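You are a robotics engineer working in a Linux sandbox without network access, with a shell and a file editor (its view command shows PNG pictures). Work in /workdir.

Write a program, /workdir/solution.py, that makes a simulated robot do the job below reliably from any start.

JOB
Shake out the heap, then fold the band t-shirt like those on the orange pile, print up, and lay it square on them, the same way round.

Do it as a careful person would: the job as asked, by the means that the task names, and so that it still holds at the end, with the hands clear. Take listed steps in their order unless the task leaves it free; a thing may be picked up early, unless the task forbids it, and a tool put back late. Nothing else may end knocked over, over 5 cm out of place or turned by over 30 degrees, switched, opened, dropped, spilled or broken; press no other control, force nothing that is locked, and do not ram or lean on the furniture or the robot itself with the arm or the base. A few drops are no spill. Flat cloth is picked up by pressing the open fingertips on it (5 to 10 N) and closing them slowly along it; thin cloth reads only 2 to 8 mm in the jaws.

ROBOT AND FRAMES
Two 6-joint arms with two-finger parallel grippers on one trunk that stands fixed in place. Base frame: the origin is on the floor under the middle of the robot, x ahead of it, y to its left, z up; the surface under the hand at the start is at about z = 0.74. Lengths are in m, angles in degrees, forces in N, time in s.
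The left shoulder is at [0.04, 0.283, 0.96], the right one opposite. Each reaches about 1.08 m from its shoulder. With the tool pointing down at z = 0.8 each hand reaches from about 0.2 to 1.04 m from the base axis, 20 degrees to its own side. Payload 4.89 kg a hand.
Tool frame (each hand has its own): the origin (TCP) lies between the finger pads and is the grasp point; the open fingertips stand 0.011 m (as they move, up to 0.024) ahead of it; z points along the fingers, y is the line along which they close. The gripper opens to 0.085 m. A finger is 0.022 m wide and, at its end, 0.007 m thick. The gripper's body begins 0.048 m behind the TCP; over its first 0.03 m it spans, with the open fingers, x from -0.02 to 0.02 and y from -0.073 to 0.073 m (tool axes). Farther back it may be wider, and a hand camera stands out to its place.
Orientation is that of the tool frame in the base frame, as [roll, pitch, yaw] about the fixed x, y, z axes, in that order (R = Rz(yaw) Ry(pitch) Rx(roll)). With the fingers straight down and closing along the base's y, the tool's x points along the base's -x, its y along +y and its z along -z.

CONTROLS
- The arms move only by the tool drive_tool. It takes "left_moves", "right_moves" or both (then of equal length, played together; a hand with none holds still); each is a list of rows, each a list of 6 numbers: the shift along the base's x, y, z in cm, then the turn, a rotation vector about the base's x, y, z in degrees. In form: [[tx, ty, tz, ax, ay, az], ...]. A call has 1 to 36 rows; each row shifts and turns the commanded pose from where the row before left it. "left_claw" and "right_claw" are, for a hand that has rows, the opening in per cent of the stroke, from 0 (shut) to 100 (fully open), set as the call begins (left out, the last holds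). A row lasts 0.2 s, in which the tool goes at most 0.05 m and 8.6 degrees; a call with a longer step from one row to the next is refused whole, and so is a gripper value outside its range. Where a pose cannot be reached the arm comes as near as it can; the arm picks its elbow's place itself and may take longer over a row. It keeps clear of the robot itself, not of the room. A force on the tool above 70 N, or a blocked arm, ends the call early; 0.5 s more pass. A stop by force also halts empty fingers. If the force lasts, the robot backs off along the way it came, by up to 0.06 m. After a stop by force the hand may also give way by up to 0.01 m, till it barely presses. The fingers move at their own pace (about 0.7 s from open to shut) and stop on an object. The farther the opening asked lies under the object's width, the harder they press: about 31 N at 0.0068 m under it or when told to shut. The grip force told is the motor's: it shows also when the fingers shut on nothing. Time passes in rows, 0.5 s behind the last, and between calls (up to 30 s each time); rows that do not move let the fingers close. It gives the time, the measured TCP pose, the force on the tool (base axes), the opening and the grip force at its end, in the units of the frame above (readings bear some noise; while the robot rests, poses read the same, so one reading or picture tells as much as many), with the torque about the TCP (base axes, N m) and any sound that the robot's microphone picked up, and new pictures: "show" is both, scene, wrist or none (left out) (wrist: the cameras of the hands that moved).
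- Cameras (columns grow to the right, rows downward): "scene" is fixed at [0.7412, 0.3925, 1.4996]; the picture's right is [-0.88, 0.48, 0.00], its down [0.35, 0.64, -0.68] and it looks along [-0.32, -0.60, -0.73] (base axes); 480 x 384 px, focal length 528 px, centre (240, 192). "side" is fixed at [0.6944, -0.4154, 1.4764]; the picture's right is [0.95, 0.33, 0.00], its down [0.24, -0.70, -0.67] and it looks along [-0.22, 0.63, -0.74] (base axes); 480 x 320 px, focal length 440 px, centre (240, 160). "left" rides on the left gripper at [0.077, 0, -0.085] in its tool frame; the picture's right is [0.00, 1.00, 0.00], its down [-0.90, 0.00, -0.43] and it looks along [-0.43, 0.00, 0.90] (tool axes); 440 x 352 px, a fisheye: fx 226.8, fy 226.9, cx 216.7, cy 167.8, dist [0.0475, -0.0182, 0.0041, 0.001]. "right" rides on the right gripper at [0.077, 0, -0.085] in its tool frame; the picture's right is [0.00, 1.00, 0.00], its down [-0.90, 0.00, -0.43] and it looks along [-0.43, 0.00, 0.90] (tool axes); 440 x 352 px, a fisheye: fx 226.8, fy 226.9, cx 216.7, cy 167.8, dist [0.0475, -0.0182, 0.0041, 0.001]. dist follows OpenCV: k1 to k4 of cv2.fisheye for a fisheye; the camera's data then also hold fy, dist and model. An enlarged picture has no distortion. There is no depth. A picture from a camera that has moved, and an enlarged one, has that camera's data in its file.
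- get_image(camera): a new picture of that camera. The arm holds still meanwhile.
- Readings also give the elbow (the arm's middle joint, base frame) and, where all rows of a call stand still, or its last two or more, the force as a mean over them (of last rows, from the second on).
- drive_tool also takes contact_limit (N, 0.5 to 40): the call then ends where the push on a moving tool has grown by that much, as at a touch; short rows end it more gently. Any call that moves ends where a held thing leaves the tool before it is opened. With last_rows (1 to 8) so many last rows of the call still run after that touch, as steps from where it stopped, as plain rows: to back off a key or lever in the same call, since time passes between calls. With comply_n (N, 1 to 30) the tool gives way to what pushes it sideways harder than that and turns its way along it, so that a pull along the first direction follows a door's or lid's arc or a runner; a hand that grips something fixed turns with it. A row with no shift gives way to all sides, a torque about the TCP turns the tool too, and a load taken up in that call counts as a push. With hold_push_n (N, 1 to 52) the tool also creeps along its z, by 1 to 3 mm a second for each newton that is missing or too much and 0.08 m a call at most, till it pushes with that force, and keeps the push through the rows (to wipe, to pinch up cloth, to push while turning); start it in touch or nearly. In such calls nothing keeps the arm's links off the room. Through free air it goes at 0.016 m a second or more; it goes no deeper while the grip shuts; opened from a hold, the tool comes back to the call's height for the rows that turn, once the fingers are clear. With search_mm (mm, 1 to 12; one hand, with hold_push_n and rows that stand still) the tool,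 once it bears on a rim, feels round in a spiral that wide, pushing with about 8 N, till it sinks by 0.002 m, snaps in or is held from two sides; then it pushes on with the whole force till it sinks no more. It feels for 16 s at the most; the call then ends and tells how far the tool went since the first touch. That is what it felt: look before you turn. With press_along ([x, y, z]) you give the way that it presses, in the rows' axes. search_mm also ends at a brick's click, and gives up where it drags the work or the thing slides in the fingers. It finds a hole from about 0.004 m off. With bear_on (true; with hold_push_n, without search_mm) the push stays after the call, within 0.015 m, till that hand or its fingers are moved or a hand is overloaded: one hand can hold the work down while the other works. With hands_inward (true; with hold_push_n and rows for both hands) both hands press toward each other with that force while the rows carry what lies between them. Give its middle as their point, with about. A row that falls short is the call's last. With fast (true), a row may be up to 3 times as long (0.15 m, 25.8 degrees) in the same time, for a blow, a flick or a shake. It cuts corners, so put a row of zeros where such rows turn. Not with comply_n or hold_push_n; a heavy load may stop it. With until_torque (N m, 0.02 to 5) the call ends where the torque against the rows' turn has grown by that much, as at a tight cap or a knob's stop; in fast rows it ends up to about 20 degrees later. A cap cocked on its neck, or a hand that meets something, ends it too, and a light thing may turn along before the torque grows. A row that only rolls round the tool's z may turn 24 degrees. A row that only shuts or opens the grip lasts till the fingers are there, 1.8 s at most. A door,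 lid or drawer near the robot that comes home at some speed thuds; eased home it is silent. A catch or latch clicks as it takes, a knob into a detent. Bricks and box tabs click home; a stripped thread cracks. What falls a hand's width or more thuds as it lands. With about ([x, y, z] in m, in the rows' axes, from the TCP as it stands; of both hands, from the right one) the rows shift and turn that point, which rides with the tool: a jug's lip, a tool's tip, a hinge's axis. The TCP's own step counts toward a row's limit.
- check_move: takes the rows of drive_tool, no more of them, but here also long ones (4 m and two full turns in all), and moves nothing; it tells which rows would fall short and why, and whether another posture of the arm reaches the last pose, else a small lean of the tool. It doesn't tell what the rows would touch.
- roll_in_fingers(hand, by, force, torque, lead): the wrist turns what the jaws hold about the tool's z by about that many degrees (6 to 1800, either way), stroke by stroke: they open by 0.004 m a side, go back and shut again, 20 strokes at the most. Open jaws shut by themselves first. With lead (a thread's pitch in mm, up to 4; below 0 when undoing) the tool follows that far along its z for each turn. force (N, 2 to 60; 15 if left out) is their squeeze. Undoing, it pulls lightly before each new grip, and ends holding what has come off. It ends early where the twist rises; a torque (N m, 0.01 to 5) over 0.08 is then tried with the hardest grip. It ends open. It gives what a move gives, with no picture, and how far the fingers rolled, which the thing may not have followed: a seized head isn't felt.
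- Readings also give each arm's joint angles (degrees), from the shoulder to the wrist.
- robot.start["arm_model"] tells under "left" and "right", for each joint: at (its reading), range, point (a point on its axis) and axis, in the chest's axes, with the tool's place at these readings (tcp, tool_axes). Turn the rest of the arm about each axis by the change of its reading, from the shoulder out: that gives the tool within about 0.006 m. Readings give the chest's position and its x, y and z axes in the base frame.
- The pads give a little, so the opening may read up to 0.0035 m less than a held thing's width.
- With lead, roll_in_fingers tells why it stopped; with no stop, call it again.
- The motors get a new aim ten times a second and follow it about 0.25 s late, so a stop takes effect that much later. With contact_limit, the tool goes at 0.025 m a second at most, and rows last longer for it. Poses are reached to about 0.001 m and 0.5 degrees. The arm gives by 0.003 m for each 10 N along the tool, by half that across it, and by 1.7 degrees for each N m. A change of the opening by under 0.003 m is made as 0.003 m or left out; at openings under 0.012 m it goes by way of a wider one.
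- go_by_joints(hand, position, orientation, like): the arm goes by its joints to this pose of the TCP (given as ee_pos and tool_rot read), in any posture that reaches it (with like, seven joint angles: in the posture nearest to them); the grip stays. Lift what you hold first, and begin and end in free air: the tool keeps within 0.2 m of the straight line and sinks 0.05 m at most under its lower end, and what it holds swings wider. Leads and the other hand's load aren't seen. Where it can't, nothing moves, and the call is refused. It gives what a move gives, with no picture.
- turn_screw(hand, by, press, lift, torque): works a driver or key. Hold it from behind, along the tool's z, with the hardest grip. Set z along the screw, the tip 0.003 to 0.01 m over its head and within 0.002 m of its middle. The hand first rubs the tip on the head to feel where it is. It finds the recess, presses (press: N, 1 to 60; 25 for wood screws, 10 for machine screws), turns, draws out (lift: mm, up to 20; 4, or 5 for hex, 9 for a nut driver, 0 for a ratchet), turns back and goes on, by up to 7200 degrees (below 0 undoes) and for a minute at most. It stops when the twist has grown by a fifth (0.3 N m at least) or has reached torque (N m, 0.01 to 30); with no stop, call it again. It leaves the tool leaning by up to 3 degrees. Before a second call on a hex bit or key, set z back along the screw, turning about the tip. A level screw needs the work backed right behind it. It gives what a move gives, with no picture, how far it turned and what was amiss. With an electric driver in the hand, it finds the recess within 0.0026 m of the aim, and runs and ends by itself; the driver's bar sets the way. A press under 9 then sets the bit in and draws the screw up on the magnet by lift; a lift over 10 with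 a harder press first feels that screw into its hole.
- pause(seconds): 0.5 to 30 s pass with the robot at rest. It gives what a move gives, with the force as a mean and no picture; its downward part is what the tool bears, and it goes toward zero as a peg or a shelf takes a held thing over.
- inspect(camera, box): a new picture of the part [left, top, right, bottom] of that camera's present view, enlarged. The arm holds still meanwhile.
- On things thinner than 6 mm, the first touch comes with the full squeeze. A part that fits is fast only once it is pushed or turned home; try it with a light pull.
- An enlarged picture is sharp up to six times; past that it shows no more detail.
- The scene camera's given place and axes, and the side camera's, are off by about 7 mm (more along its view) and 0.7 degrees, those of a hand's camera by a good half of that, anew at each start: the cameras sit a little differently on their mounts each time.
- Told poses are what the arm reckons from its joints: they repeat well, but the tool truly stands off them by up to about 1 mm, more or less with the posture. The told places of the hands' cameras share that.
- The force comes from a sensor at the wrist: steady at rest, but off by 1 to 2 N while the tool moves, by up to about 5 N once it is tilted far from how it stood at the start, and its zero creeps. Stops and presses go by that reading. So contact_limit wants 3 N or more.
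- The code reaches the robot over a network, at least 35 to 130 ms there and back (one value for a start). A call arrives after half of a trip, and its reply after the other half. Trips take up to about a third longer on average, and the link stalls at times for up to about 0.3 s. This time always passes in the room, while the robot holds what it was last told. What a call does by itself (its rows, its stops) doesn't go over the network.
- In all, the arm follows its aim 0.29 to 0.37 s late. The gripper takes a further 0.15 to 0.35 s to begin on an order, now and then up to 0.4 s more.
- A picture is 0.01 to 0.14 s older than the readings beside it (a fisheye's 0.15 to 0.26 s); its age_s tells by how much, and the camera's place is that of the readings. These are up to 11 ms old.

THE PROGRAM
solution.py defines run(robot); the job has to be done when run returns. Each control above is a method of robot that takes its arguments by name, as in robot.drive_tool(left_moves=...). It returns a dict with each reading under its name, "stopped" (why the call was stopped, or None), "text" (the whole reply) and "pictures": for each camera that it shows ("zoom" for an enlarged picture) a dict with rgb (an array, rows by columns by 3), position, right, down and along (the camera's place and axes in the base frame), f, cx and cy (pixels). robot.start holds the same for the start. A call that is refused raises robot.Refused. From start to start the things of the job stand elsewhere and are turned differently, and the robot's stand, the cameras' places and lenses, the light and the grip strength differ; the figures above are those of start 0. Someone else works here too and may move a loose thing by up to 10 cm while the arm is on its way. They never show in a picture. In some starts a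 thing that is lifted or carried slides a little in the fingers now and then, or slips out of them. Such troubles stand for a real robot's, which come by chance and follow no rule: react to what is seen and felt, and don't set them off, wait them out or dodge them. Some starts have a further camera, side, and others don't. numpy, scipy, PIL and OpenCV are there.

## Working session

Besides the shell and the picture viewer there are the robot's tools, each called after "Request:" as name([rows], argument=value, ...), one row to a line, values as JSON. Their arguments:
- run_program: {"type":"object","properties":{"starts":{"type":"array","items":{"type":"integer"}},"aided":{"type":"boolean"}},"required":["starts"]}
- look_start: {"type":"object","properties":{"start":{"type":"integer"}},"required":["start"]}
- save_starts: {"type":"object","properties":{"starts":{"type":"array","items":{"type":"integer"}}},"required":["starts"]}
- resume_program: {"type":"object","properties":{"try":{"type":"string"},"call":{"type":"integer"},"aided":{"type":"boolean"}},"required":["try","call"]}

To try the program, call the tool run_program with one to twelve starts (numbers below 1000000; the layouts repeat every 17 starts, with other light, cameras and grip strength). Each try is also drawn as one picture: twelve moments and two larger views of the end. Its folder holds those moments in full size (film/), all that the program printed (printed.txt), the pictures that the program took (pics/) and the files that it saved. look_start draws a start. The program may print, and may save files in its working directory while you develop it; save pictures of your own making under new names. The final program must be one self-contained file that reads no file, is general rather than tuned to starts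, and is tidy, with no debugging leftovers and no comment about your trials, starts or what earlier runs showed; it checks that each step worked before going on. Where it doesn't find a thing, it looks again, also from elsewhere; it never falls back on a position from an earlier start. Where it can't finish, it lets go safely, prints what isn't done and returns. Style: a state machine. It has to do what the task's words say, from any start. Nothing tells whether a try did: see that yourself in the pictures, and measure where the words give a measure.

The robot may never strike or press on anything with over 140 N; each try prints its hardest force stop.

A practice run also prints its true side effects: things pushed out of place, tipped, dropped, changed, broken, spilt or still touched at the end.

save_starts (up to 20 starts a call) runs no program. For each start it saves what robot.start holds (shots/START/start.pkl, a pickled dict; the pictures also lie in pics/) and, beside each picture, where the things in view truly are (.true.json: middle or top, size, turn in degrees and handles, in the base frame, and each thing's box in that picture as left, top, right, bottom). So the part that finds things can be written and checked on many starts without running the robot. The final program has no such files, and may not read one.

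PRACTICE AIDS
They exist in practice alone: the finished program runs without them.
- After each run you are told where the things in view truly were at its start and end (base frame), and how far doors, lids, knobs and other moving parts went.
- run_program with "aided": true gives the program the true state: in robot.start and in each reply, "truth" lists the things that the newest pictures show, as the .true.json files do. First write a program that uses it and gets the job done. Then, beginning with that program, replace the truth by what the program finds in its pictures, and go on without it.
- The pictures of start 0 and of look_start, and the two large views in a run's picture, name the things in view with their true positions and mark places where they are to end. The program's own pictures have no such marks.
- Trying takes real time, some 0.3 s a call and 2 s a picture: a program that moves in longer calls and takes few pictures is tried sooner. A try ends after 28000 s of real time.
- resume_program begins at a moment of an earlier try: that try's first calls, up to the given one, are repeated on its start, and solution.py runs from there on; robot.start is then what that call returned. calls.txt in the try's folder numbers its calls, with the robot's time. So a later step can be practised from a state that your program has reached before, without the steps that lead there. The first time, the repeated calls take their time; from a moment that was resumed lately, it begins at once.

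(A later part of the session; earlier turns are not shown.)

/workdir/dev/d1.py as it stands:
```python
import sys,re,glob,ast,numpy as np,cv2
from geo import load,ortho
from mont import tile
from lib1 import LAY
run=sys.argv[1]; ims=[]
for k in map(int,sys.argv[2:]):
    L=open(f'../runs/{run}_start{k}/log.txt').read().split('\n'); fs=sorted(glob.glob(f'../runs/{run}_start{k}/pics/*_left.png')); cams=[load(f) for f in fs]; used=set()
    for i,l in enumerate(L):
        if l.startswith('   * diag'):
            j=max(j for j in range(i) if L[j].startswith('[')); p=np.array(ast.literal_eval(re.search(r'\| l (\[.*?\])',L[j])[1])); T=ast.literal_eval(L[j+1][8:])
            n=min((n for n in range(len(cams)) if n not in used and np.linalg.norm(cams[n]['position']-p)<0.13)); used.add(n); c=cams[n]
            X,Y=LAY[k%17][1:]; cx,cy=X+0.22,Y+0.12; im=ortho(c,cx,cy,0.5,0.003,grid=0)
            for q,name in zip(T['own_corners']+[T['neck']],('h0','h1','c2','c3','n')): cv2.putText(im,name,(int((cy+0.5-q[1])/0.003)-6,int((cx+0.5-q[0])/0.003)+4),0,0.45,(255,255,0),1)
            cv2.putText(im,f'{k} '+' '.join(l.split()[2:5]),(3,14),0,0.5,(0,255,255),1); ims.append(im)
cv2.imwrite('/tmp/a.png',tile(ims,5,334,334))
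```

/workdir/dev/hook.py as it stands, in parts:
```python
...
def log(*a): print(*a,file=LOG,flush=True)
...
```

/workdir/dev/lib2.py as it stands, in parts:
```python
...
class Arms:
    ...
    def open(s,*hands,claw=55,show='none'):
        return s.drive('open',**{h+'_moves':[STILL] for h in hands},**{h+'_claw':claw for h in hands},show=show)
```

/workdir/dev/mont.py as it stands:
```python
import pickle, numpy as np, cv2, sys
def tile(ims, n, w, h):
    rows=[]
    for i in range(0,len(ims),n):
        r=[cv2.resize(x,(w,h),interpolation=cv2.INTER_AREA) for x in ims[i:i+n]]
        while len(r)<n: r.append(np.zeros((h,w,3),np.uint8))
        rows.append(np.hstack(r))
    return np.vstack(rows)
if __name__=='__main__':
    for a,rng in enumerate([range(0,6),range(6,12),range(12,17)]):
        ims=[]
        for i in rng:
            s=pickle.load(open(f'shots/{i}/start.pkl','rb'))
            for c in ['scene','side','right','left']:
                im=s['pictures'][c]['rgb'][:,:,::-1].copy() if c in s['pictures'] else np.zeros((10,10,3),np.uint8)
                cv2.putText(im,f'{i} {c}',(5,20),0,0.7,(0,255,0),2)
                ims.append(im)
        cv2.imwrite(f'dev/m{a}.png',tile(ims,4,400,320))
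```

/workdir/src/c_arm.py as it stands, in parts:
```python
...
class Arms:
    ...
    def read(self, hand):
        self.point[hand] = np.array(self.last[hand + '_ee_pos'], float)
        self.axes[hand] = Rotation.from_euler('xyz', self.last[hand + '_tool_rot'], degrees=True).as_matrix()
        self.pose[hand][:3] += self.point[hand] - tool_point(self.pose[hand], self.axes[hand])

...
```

View /tmp/a.png

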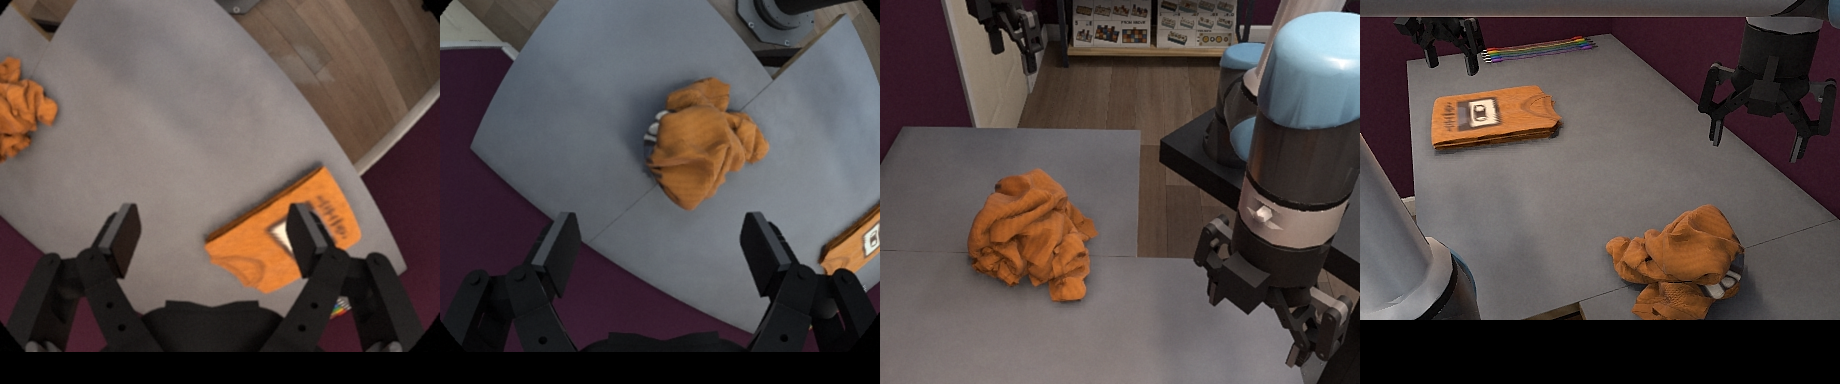

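```bash
cd /workdir; cat > dev/dg.py <<'E'
import sys,re,ast,glob,numpy as np
O={0:(.44,-.05),2:(.5,-.145),3:(.555,-.1),4:(.44,-.1),5:(.5,-.19),6:(.55,-.145),7:(.45,.05),8:(.5,0),9:(.45,-.09),10:(.5,.06),11:(.55,-.05),12:(.5,.1),13:(.45,.06),14:(.5,-.19),15:(.45,-.09),16:(.64,-.14)}
for run in sys.argv[1:]:
  for d in sorted(glob.glob(f'runs/{run}_start*')):
    k=int(d.split('start')[1])%17
    if k not in O: continue
    L=open(d+'/log.txt').read().split('\n')
    for i,l in enumerate(L):
        if re.match(r'\[\d+\] find_shoulder n',l):
            T=[ast.literal_eval(x[8:]) for x in L[i+1:i+4] if x.startswith('      T ')]
            if T:
                f=lambda P:' '.join('(%.2f,%.2f)'%tuple(np.array(p[:2])-O[k]) for p in P)
                print(run,k,'own',f(T[0]['own_corners']),'neck',f([T[0]['neck']]),'hull',f(T[0]['corners']))
            break
E
python dev/dg.py 018; cd dev; python d1.py 018 0 3 5 6 12 13 15 10
```

```text
018 0 own (0.42,-0.22) (0.26,0.10) (0.40,0.47) (0.08,0.06) neck (0.23,0.39) hull (0.16,0.36) (0.06,0.03) (0.42,-0.22) (0.43,0.46)
018 10 own (0.43,-0.23) (0.26,0.09) (0.40,0.45) (0.08,0.03) neck (0.22,0.37) hull (0.15,0.33) (0.07,-0.00) (0.43,-0.23) (0.40,0.46)
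018 11 own (0.44,-0.21) (0.27,0.10) (0.39,0.48) (0.11,0.04) neck (0.21,0.39) hull (0.14,0.35) (0.08,0.01) (0.44,-0.21) (0.38,0.49)
018 12 own (0.43,-0.20) (0.26,0.11) (0.41,0.49) (0.09,0.05) neck (0.21,0.39) hull (0.14,0.35) (0.07,0.02) (0.43,-0.21) (0.42,0.49)
018 13 own (0.40,-0.23) (0.25,0.09) (0.38,0.46) (0.08,0.03) neck (0.22,0.37) hull (0.06,0.01) (0.42,-0.22) (0.43,0.45) (0.14,0.34)
018 15 own (0.42,-0.22) (0.25,0.09) (0.39,0.48) (0.07,0.04) neck (0.23,0.38) hull (0.06,0.01) (0.42,-0.22) (0.43,0.45) (0.16,0.34)
018 16 own (0.31,0.03) (0.36,-0.07) (0.33,0.28) (0.36,0.40) neck (0.19,0.30) hull (0.19,0.30) (0.42,-0.13) (0.42,-0.13) (0.40,0.41)
018 2 own (0.44,-0.22) (0.29,0.09) (0.38,0.49) (0.11,0.05) neck (0.22,0.39) hull (0.15,0.36) (0.09,0.02) (0.44,-0.22) (0.40,0.49)
018 3 own (0.43,-0.20) (0.26,0.13) (0.41,0.48) (0.08,0.05) neck (0.23,0.40) hull (0.15,0.36) (0.07,0.03) (0.43,-0.20) (0.42,0.49)
018 4 own (0.41,-0.20) (0.26,0.10) (0.40,0.42) (0.07,0.03) neck (0.25,0.36) hull (0.18,0.33) (0.07,0.01) (0.44,-0.20) (0.39,0.43)
018 5 own (0.44,-0.21) (0.27,0.08) (0.41,0.47) (0.11,0.05) neck (0.21,0.39) hull (0.14,0.36) (0.08,0.02) (0.44,-0.21) (0.40,0.48)
018 6 own (0.42,-0.21) (0.26,0.09) (0.40,0.45) (0.09,0.04) neck (0.22,0.38) hull (0.07,0.01) (0.42,-0.22) (0.46,0.44) (0.14,0.34)
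```

View /tmp/a.png

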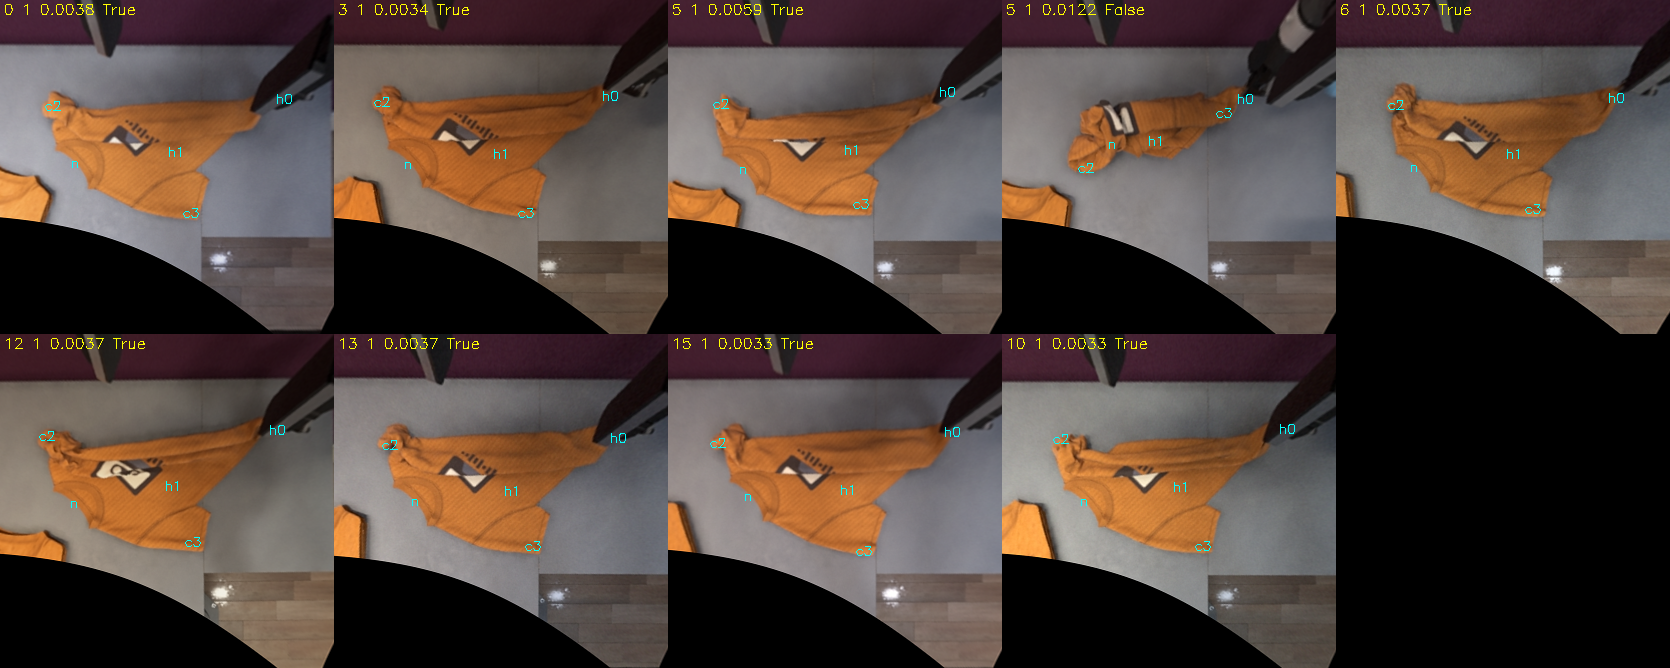

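```bash
cd /workdir; cat > dev/pin2.py <<'E'
import sys,re,glob,collections,numpy as np
S=collections.defaultdict(list)
for run in sys.argv[1:]:
  for d in sorted(glob.glob(f'runs/{run}_start*')):
    L=[l for l in open(d+'/log.txt') if l.startswith('[')]; seen=set()
    for a,l in zip(L,L[1:]):
        m=re.match(r'\[\d+\] (\w+)/(?:pinch_end/)?pinch/claws',l)
        if m and m[1] not in seen:
            seen.add(m[1])
            for h,op,ff,F in [(x[0],float(x[2]),float(x[3]),float(x[1])) for x in re.findall(r'\| ([lr]) \[.*?\] F\[.*?, .*?, (.*?)\] op ([\d.]+) ff ([-\d.]+)',l)]:
                F0=float(re.search(r'\| '+h+r' \[.*?\] F\[.*?, .*?, (.*?)\]',a)[1])
                S[m[1],h].append((op,ff,F,F0,float(re.search(r'\(\+([\d.]+)\)',l)[1]),d))
for k,v in S.items():
    A=np.array([x[:5] for x in v]); w=A[:,1]<16
    print(k,len(v),'weak',w.sum(),'empty',(A[:,0]<0.0006).sum(),'F ok %.1f/%.1f weak %.1f/%.1f'%(A[~w,3].mean(),A[~w,2].mean(),A[w,3].mean() if w.any() else 0,A[w,2].mean() if w.any() else 0),'op ok %.1f'%(1000*A[~w,0].mean()))
    if k[0] in('fold_length','carry') : print('     ',' '.join('%s(%.0f/%.0f op%.1f ff%.0f)'%(x[5][5:8]+'_'+x[5].split('start')[1],x[3],x[2],x[0]*1000,x[1]) for x in v if x[1]<16))
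E
python dev/pin2.py 013 014 015 016 017 018
```

```text
('lift', 'l') 47 weak 10 empty 0 F ok 8.2/13.4 weak 8.7/14.6 op ok 7.5
('take_tail', 'r') 46 weak 7 empty 0 F ok 2.1/5.7 weak 2.3/5.7 op ok 4.2
('shake', 'l') 43 weak 13 empty 0 F ok 3.1/8.1 weak 3.4/8.4 op ok 3.8
('fold_side', 'l') 42 weak 9 empty 0 F ok 2.4/7.5 weak 2.4/7.0 op ok 3.4
('fold_side', 'r') 42 weak 7 empty 0 F ok 3.2/9.5 weak 2.3/7.0 op ok 3.6
('fold_length', 'l') 42 weak 22 empty 4 F ok 4.3/7.8 weak 4.5/8.6 op ok 2.9
      013_0(4/8 op2.1 ff6) 013_13(3/8 op2.5 ff11) 013_5(4/7 op0.0 ff1) 016_0(4/8 op2.7 ff8) 016_10(4/8 op2.9 ff8) 016_12(6/9 op4.2 ff4) 016_6(2/6 op4.0 ff7) 016_7(4/8 op4.0 ff8) 017_0(4/9 op2.7 ff6) 017_10(6/9 op4.4 ff10) 017_11(5/7 op2.1 ff14) 017_12(5/10 op3.0 ff4) 017_13(4/9 op5.9 ff8) 017_3(8/11 op6.0 ff15) 017_9(5/8 op2.0 ff5) 018_0(5/10 op2.7 ff11) 018_10(5/10 op0.0 ff4) 018_11(7/13 op7.1 ff12) 018_13(5/9 op3.9 ff15) 018_15(4/8 op6.5 ff9) 018_4(3/6 op3.3 ff7) 018_6(4/7 op1.2 ff1)
('fold_length', 'r') 42 weak 3 empty 0 F ok 2.6/5.7 weak 1.9/4.9 op ok 3.4
      017_12(1/5 op4.6 ff4) 018_0(1/4 op4.8 ff9) 018_11(4/6 op4.0 ff7)
('carry', 'l') 38 weak 8 empty 0 F ok 11.1/16.5 weak 8.1/11.6 op ok 8.4
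      013_0(6/8 op1.7 ff3) 013_13(10/13 op3.1 ff12) 013_15(9/11 op4.4 ff4) 013_2(5/8 op4.0 ff5) 013_9(4/6 op3.5 ff4) 016_0(10/16 op7.6 ff12) 016_15(12/16 op8.8 ff15) 016_5(10/16 op8.0 ff15)
('carry', 'r') 38 weak 13 empty 0 F ok 7.3/11.5 weak 9.6/13.4 op ok 6.5
      013_10(7/12 op4.0 ff13) 013_8(11/14 op8.0 ff14) 016_4(11/16 op7.8 ff10) 016_6(8/12 op6.4 ff16) 016_7(8/10 op7.2 ff14) 016_8(13/14 op6.4 ff13) 017_12(8/11 op7.6 ff15) 017_15(10/16 op5.6 ff14) 017_3(9/13 op8.4 ff16) 018_12(10/15 op6.5 ff13) 018_15(12/15 op7.7 ff16) 018_2(9/14 op7.1 ff7) 018_3(8/13 op6.4 ff14)
('take_hem', 'r') 1 weak 0 empty 0 F ok 5.0/9.5 weak 0.0/0.0 op ok 4.8
```

```bash
cd /workdir; diff src_017/d_job.py src/d_job.py | grep -n -A8 -B3 'turn =' | head -60; python dev/f2.py 017 0 3 5 6 7 9 10 11 12 13 14 15; python dev/f2.py 016 0 2 4 5 6 7 8 10 12 13 14 15 3 9 11 2>&1 | tail -40
```

```text
31-118,122c131,133
32-<         label = Box(label, pile.ahead)
33-<         shift = abs(pile.local(label.origin) - LABEL_PLACE)
34:<         turn = abs(label.ahead @ pile.left) * LENGTH / 2
35-<         dbg('laid', 'over', over.round(3), 'label', (pile.local(label.origin) - LABEL_PLACE).round(3), round(wrap(label.angle - pile.angle), 1), zoom='left')
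36-<         return max(*over, *shift, turn)
37----
38->         shift = abs(pile.local(label.mean(axis=0)) - LABEL_PLACE)
39->         dbg('laid', 'over', over.round(3), 'label', (pile.local(label.mean(axis=0)) - LABEL_PLACE).round(3), round(wrap(Box(label, pile.ahead).angle - pile.angle), 1), zoom='left')
40->         return max(*over, *shift)
41-224c235
42-<             if np.linalg.norm(self.pile.origin - home) < (0.02 if tries_left else 0.04):
--
170----
171->         shifts = [size * toward(-90 + slant) for size in np.arange(0.04, 0.4, 0.02) for slant in (0, -12, 12, -24, 24)]
172-510,511c512,515
173:<         turn = wrap(pile.angle - pack.angle)
174-<         fold = np.array([np.mean([grip[0] for grip in grips.values()]) - 0.014, 0])
175----
176->         crease = edge_line(shape[:, ::-1], np.linspace(-0.1, 0.1, 11), -1)
177:>         turn = wrap(pile.angle - pack.angle) + math.degrees(crease[1]) + 0.5
178->         fold = np.array([crease(0), 0])
179->         dbg('crease', round(math.degrees(crease[1]), 1), 'turn', round(turn, 1))
180-542a547
181->         arms.take_stock()
182-545c550
183-<         if arms.holding - {carrier}:
184----
185->         if any(hand in arms.holding or arms.last[hand + '_opening'] < 0.03 for hand in empty):
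0 -
  3 pile est(   0,   3) 0.6 lower(  -2,   0) 4 pack -6.2 ['0.345', '0.288'] | over [0.021 0.01 ] label [-0.016 -0.005] 7.8
      before crease L( 258, 140) R( 238,-123) open L( 567, 110) R( 571,-121) neck( 567,  -1) hem( 518,  30)( 513, -61) turn -3 top 0.785
      after  crease L(-189, 122) R(-159,-143) open L( 128, 127) R( 153,-116) neck( 138,   3) hem( 115,  28)( 105, -62) turn 3 top 0.822
5 -
0 -
2 -
4 -
5 -
6 -
7 -
8 -
10 -
12 -
Traceback (most recent call last):
  File "/workdir/dev/f2.py", line 6, in <module>
    for l in open(f'runs/{run}_start{k}/log.txt'):
             ~~~~^^^^^^^^^^^^^^^^^^^^^^^^^^^^^^^^
FileNotFoundError: [Errno 2] No such file or directory: 'runs/016_start13/log.txt'Traceback (most recent call last):
  File "/workdir/dev/f2.py", line 6, in <module>
    for l in open(f'runs/{run}_start{k}/log.txt'):
             ~~~~^^^^^^^^^^^^^^^^^^^^^^^^^^^^^^^^
FileNotFoundError: [Errno 2] No such file or directory: 'runs/017_start6/log.txt'
```

```bash
cd /workdir; python dev/f2.py 017 7 9 10 11 12 13 14 15; ls -d runs/016_* runs/015_*
```

```text
  7 pile est(   5,  -2) -0.5 lower(  15,   1) -2 pack -0.8 ['0.347', '0.27'] | over [0.011 0.005] label [-0.004 -0.002] 0.4
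      before crease L( 254, 128) R( 243,-127) open L( 572, 131) R( 589,-119) neck( 580,   1) hem( 537,  11)( 528, -38) turn 1 top 0.783
      after  crease L(-173, 125) R(-174,-121) open L( 142, 129) R( 153,-131) neck( 154, -10) hem( 112,  -3)( 114, -47) turn -1 top 0.816
  9 pile est(  -4,  -9) -0.4 lower(  14,   7) -2 pack -0.2 ['0.335', '0.283'] | over [0.013 0.015] label [-0.016  0.004] 5.1
      before crease L( 239, 130) R( 232,-137) open L( 552, 123) R( 546,-129) neck( 560,  -8) hem( 523,  17)( 512, -58) turn 0 top 0.802
      after  crease L(-181, 135) R(-179,-133) open L( 125, 127) R( 132,-132) neck( 143,  -4) hem( 108,   4)( 109, -66) turn -1 top 0.824
 10 pile est(   4,  -4) 0.0 lower(  15,   0) 358 pack 4.0 ['0.34', '0.276'] | over [0.022 0.016] label [-0.044 -0.004] 0.0
      before crease L( 230, 137) R( 250,-124) open L( 550, 164) R( 576, -83) neck( 561,  42) hem( 532,  66)( 521,  -7) turn 6 top 0.79
      after  crease L(-186, 126) R(-191,-129) open L( 131, 123) R( 126,-147) neck( 137, -13) hem( 124,   5)( 110, -57) turn -2 top 0.817
 11 pile est(  16,  -2) -0.7 lower(  14,   6) -2 pack -0.5 ['0.349', '0.278'] | over [0.01  0.017] label [-0.026 -0.028] 2.0
      before crease L( 242, 126) R( 230,-123) open L( 526, 126) R( 569,-121) neck( 549, -25) hem( 521,  12)( 512, -40) turn 0 top 0.798
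      after  crease L(-166, 125) R(-164,-122) open L( 147, 101) R( 135,-148) neck( 144, -41) hem( 132,  -7)( 124, -67) turn -5 top 0.823
 12 pile est(   4,   0) -1.0 lower(  15,   7) -3 pack -6.5 ['0.344', '0.288'] | over [0.016 0.014] label [-0.016  0.001] 10.9
      before crease L( 258, 155) R( 220,-111) open L( 555, 130) R( 546,-131) neck( 562,  -9) hem( 540,  24)( 505, -49) turn -4 top 0.79
      after  crease L(-180, 133) R(-164,-133) open L( 130, 131) R( 151,-117) neck( 153,   0) hem( 135,  30)( 112, -56) turn 1 top 0.82
 13 pile est(  -1,  -1) 0.0 lower(  15,  -1) -3 pack -357.5 ['0.339', '0.289'] | over [0.01  0.037] label [-0.014 -0.016] -2.0
      before crease L( 244, 143) R( 250,-132) open L( 563, 145) R( 584,-106) neck( 567,  28) hem( 529,  50)( 521, -26) turn 2 top 0.791
      after  crease L(-158, 130) R(-171,-142) open L( 158, 100) R( 150,-165) neck( 156, -28) hem( 112, -16)( 107, -82) turn -5 top 0.813
 14 pile est(   1,   1) -1.0 lower(  14,   0) 358 pack 2.4 ['0.336', '0.274'] | over [0.013 0.016] label [-0.017 -0.013] 4.0
      before crease L( 240, 133) R( 241,-125) open L( 535, 145) R( 571,-100) neck( 559,  29) hem( 487,  45)( 510, -17) turn 3 top 0.81
      after  crease L(-170, 129) R(-176,-120) open L( 125, 118) R( 137,-146) neck( 142,  -8) hem( 101,  14)( 106, -55) turn -3 top 0.822
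 15 pile est(   1,   2) 0.1 lower(   5,   5) -1 pack -5.9 ['0.342', '0.288'] | over [0.013 0.019] label [-0.018 -0.016] -3.4
      before crease L( 327, 114) R( 289,-158) open L( 636,  77) R( 628,-173) neck( 631, -45) hem( 609,  -6)( 573, -87) turn -5 top 0.791
      after  crease L(-177, 134) R(-179,-134) open L( 135, 123) R( 132,-148) neck( 141, -14) hem( 119,  24)( 109, -54) turn -2 top 0.821
runs/015_start0
runs/015_start11
runs/015_start12
runs/015_start15
runs/015_start3
runs/015_start4
runs/015_start5
runs/015_start9
runs/016_start0
runs/016_start10
runs/016_start12
runs/016_start15
runs/016_start2
runs/016_start3
runs/016_start4
runs/016_start5
runs/016_start6
runs/016_start7
runs/016_start8
runs/016_start9
```

```bash
cd /workdir; for r in 018_start{3,15,12,11,13,0,5,6,10,2,4} 017_start{3,7,9,10,11,12,13,14,15}; do python - $r <<'E'
import sys,re,ast,numpy as np
L=open(f'runs/{sys.argv[1]}/log.txt').read().split('\n')
P=lambda l:{h:np.array(ast.literal_eval(re.search(r'\| '+h+r' (\[.*?\])',l)[1])) for h in 'lr'}
i=next(i for i,l in enumerate(L) if re.match(r'\[\d+\] carry n',l))
a=next(l for l in L if 'carry/pinch_end/pinch/claws' in l)
A,B=P(a),P(L[i]); ang=lambda Q:np.degrees(np.arctan2(*(Q['l']-Q['r'])[1::-1]))
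print(sys.argv[1],'rdist %.3f'%np.linalg.norm(B['r'][:2]-(0.06,-0.42)),'ldist0 %.3f'%np.linalg.norm(A['l'][:2]-(0.06,0.42)),'turned %.1f'%(ang(B)-ang(A)),'z',B['l'][2],B['r'][2],re.findall(r'op ([\d.]+) ff ([\d.]+)',a),re.findall(r'op ([\d.]+) ff ([\d.]+)',L[i]), L[i][L[i].rindex('ff'):][8:80])
E
done
```

```text
018_start3 rdist 0.984 ldist0 0.844 turned 11.4 z 0.8263 0.8288 [('0.0104', '19.8'), ('0.0064', '13.6')] [('0.0071', '13.8'), ('0.0056', '12.0')] 
018_start15 rdist 0.947 ldist0 0.840 turned -5.5 z 0.8263 0.8285 [('0.0088', '16.7'), ('0.0077', '15.9')] [('0.008', '14.7'), ('0.006', '13.2')] 
018_start12 rdist 0.972 ldist0 0.801 turned 8.8 z 0.8261 0.8277 [('0.0106', '19.1'), ('0.0065', '13.3')] [('0.0084', '14.3'), ('0.0061', '12.3')] 
018_start11 rdist 0.970 ldist0 0.848 turned 5.8 z 0.8268 0.8289 [('0.0097', '35.0'), ('0.0053', '22.8')] [('0.0088', '31.5'), ('0.0044', '35.7')] 
018_start13 rdist 0.967 ldist0 0.762 turned -0.6 z 0.8262 0.829 [('0.0039', '41.2'), ('0.0073', '35.9')] [('0.0036', '41.0'), ('0.0067', '34.7')] 
018_start0 rdist 0.866 ldist0 0.792 turned -3.0 z 0.8258 0.8288 [('0.004', '30.8'), ('0.0067', '25.4')] [('0.004', '30.5'), ('0.0063', '25.1')] 
018_start5 rdist 0.932 ldist0 0.837 turned 1.4 z 0.8265 0.8285 [('0.0104', '23.6'), ('0.0087', '22.5')] [('0.0084', '19.1'), ('0.008', '20.7')] 
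018_start6 rdist 0.978 ldist0 0.857 turned 4.0 z 0.8254 0.8271 [('0.0088', '24.2'), ('0.0076', '17.8')] [('0.0072', '20.3'), ('0.0068', '15.6')] 
018_start10 rdist 0.964 ldist0 0.829 turned -2.3 z 0.8269 0.8297 [('0.0104', '29.8'), ('0.0061', '26.0')] [('0.0087', '23.9'), ('0.0061', '25.0')] 
018_start2 rdist 0.957 ldist0 0.843 turned 6.1 z 0.8258 0.8287 [('0.0084', '25.5'), ('0.0071', '7.4')] [('0.008', '25.7'), ('0.0036', '25.6')] 
018_start4 rdist 0.879 ldist0 0.816 turned 1.2 z 0.8266 0.8288 [('0.0111', '23.2'), ('0.007', '18.4')] [('0.0092', '18.8'), ('0.0059', '15.4')] 
017_start3 rdist 0.974 ldist0 0.865 turned 7.9 z 0.8263 0.8283 [('0.0097', '18.3'), ('0.0084', '15.8')] [('0.0076', '14.4'), ('0.0076', '15.7')] 
017_start7 rdist 0.956 ldist0 0.775 turned 1.5 z 0.8258 0.829 [('0.0096', '32.8'), ('0.0056', '20.2')] [('0.0088', '31.2'), ('0.0048', '33.4')] 
017_start9 rdist 0.873 ldist0 0.787 turned 0.8 z 0.8266 0.8283 [('0.0112', '20.2'), ('0.0059', '20.5')] [('0.0079', '20.1'), ('0.0055', '20.8')] 
017_start10 rdist 0.978 ldist0 0.791 turned -3.0 z 0.8267 0.829 [('0.0097', '26.6'), ('0.0076', '25.4')] [('0.0087', '24.7'), ('0.0072', '22.8')] 
017_start11 rdist 0.971 ldist0 0.831 turned 1.0 z 0.8255 0.8277 [('0.0067', '28.7'), ('0.0053', '23.7')] [('0.0063', '27.6'), ('0.0048', '22.6')] 
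017_start12 rdist 0.967 ldist0 0.786 turned 7.0 z 0.8264 0.8283 [('0.0091', '21.2'), ('0.0076', '15.4')] [('0.0065', '16.5'), ('0.0072', '14.1')] 
017_start13 rdist 0.964 ldist0 0.757 turned -1.6 z 0.8269 0.8281 [('0.0036', '40.7'), ('0.0064', '19.8')] [('0.0036', '40.6'), ('0.0053', '41.4')] 
017_start14 rdist 0.931 ldist0 0.827 turned -2.1 z 0.8256 0.8283 [('0.0066', '33.9'), ('0.0066', '24.9')] [('0.0059', '30.9'), ('0.0066', '23.2')] 
017_start15 rdist 0.927 ldist0 0.832 turned 7.2 z 0.8256 0.8281 [('0.0095', '21.2'), ('0.0056', '13.8')] [('0.0077', '15.7'), ('0.0053', '12.2')] 
```

```bash
cd /workdir; grep -h -E '\* shift|^layout' runs/018_start*/log.txt runs/017_start*/log.txt | cut -c1-100 | paste - - | head -30; cat dev/lib1.py | head -20
```

```text
layout 0 {'MOST_ROUNDS': 2}	   * shift 0.04 lead 0.04 height 0.12 strip [0.61  0.313] 90.2
layout 10 {'MOST_ROUNDS': 2}	   * shift 0.02 lead 0.02 height 0.12 strip [0.654 0.41 ] 91.6
layout 11 {'MOST_ROUNDS': 2}	   * shift 0.16 lead 0.16 height 0.12 strip [0.694 0.302] 93.2
layout 12 {'MOST_ROUNDS': 2}	   * shift 0.02 lead 0.02 height 0.12 strip [0.669 0.486] 91.5
layout 13 {'MOST_ROUNDS': 2}	   * shift 0.02 lead 0.02 height 0.12 strip [0.605 0.428] 90.0
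layout 15 {'MOST_ROUNDS': 2}	   * shift 0.09 lead 0.09 height 0.12 strip [0.635 0.283] 88.1
layout 16 {'MOST_ROUNDS': 2}	layout 2 {'MOST_ROUNDS': 3, 'REJ': ['flip']}
   * shift 0.18 lead 0.18 height 0.12 strip [0.675 0.233] 89.6	layout 3 {'MOST_ROUNDS': 2}
   * shift 0.19 lead 0.19 height 0.12 strip [0.721 0.289] 91.5	layout 4 {'MOST_ROUNDS': 2}
   * shift 0.12 lead 0.12 height 0.12 strip [0.599 0.24 ] 91.6	layout 5 {'MOST_ROUNDS': 2}
   * shift 0.23 lead 0.23 height 0.12 strip [0.672 0.184] 89.9	layout 6 {'MOST_ROUNDS': 2}
   * shift 0.25 lead 0.25 height 0.12 strip [0.704 0.22 ] 91.9	layout 0 None
   * shift 0.04 lead 0.04 height 0.12 strip [0.609 0.304] 90.7	layout 10 None
   * shift 0.02 lead 0.02 height 0.12 strip [0.651 0.422] 91.6	layout 11 None
   * shift 0.15 lead 0.15 height 0.12 strip [0.71  0.307] 91.9	layout 12 None
   * shift 0.02 lead 0.02 height 0.12 strip [0.656 0.476] 92.3	layout 13 None
   * shift 0.02 lead 0.02 height 0.12 strip [0.596 0.422] 91.5	layout 14 None
   * shift 0.23 lead 0.23 height 0.12 strip [0.647 0.155] 92.4	layout 15 None
   * shift 0.05 lead 0.05 height 0.12 strip [0.628 0.291] 88.9	layout 16 None
layout 3 None	   * shift 0.18 lead 0.18 height 0.12 strip [0.71  0.272] 92.6
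layout 5 None	layout 7 None
   * shift 0.02 lead 0.02 height 0.12 strip [0.611 0.415] 91.7	layout 9 None
   * shift 0.12 lead 0.12 height 0.12 strip [0.617 0.259] 94.5	
import time, math, pickle
import numpy as np, cv2
from scipy.spatial.transform import Rotation
HANDS=('left','right')
DOWN=np.diag([-1.,1,-1]); STILL=[0.]*6; TZ=0.74
def rot(axis,deg): return Rotation.from_rotvec(np.asarray(axis,float)*math.radians(deg)).as_matrix()
def unit(v): v=np.asarray(v,float); return v/(np.linalg.norm(v)+1e-12)
def heading(v): return math.degrees(math.atan2(v[1],v[0]))
def toward(a): return np.array([math.cos(math.radians(a)),math.sin(math.radians(a))])
def wrap(a): return (a+180)%360-180
BASE={'left':np.array([0.06,0.42,0.96]),'right':np.array([0.06,-0.42,0.96])}
SIDE={'left':1,'right':-1}
def stretch(h,p,z):
    w=p-0.242*z-BASE[h]; d=math.hypot(w[0],w[1])
    if d<0.14: return 0.
    phi=math.atan2(w[1],w[0])+SIDE[h]*math.asin(0.134/d)
    n=SIDE[h]*np.array([math.sin(phi),-math.cos(phi),0])
    return float(np.linalg.norm(w-0.134*n-0.1*SIDE[h]*unit(np.cross(n,z))))
def orient(h,pose,lean):
    R=rot([0,0,1],pose[3])@rot([0,1,0],-pose[4])@DOWN
```

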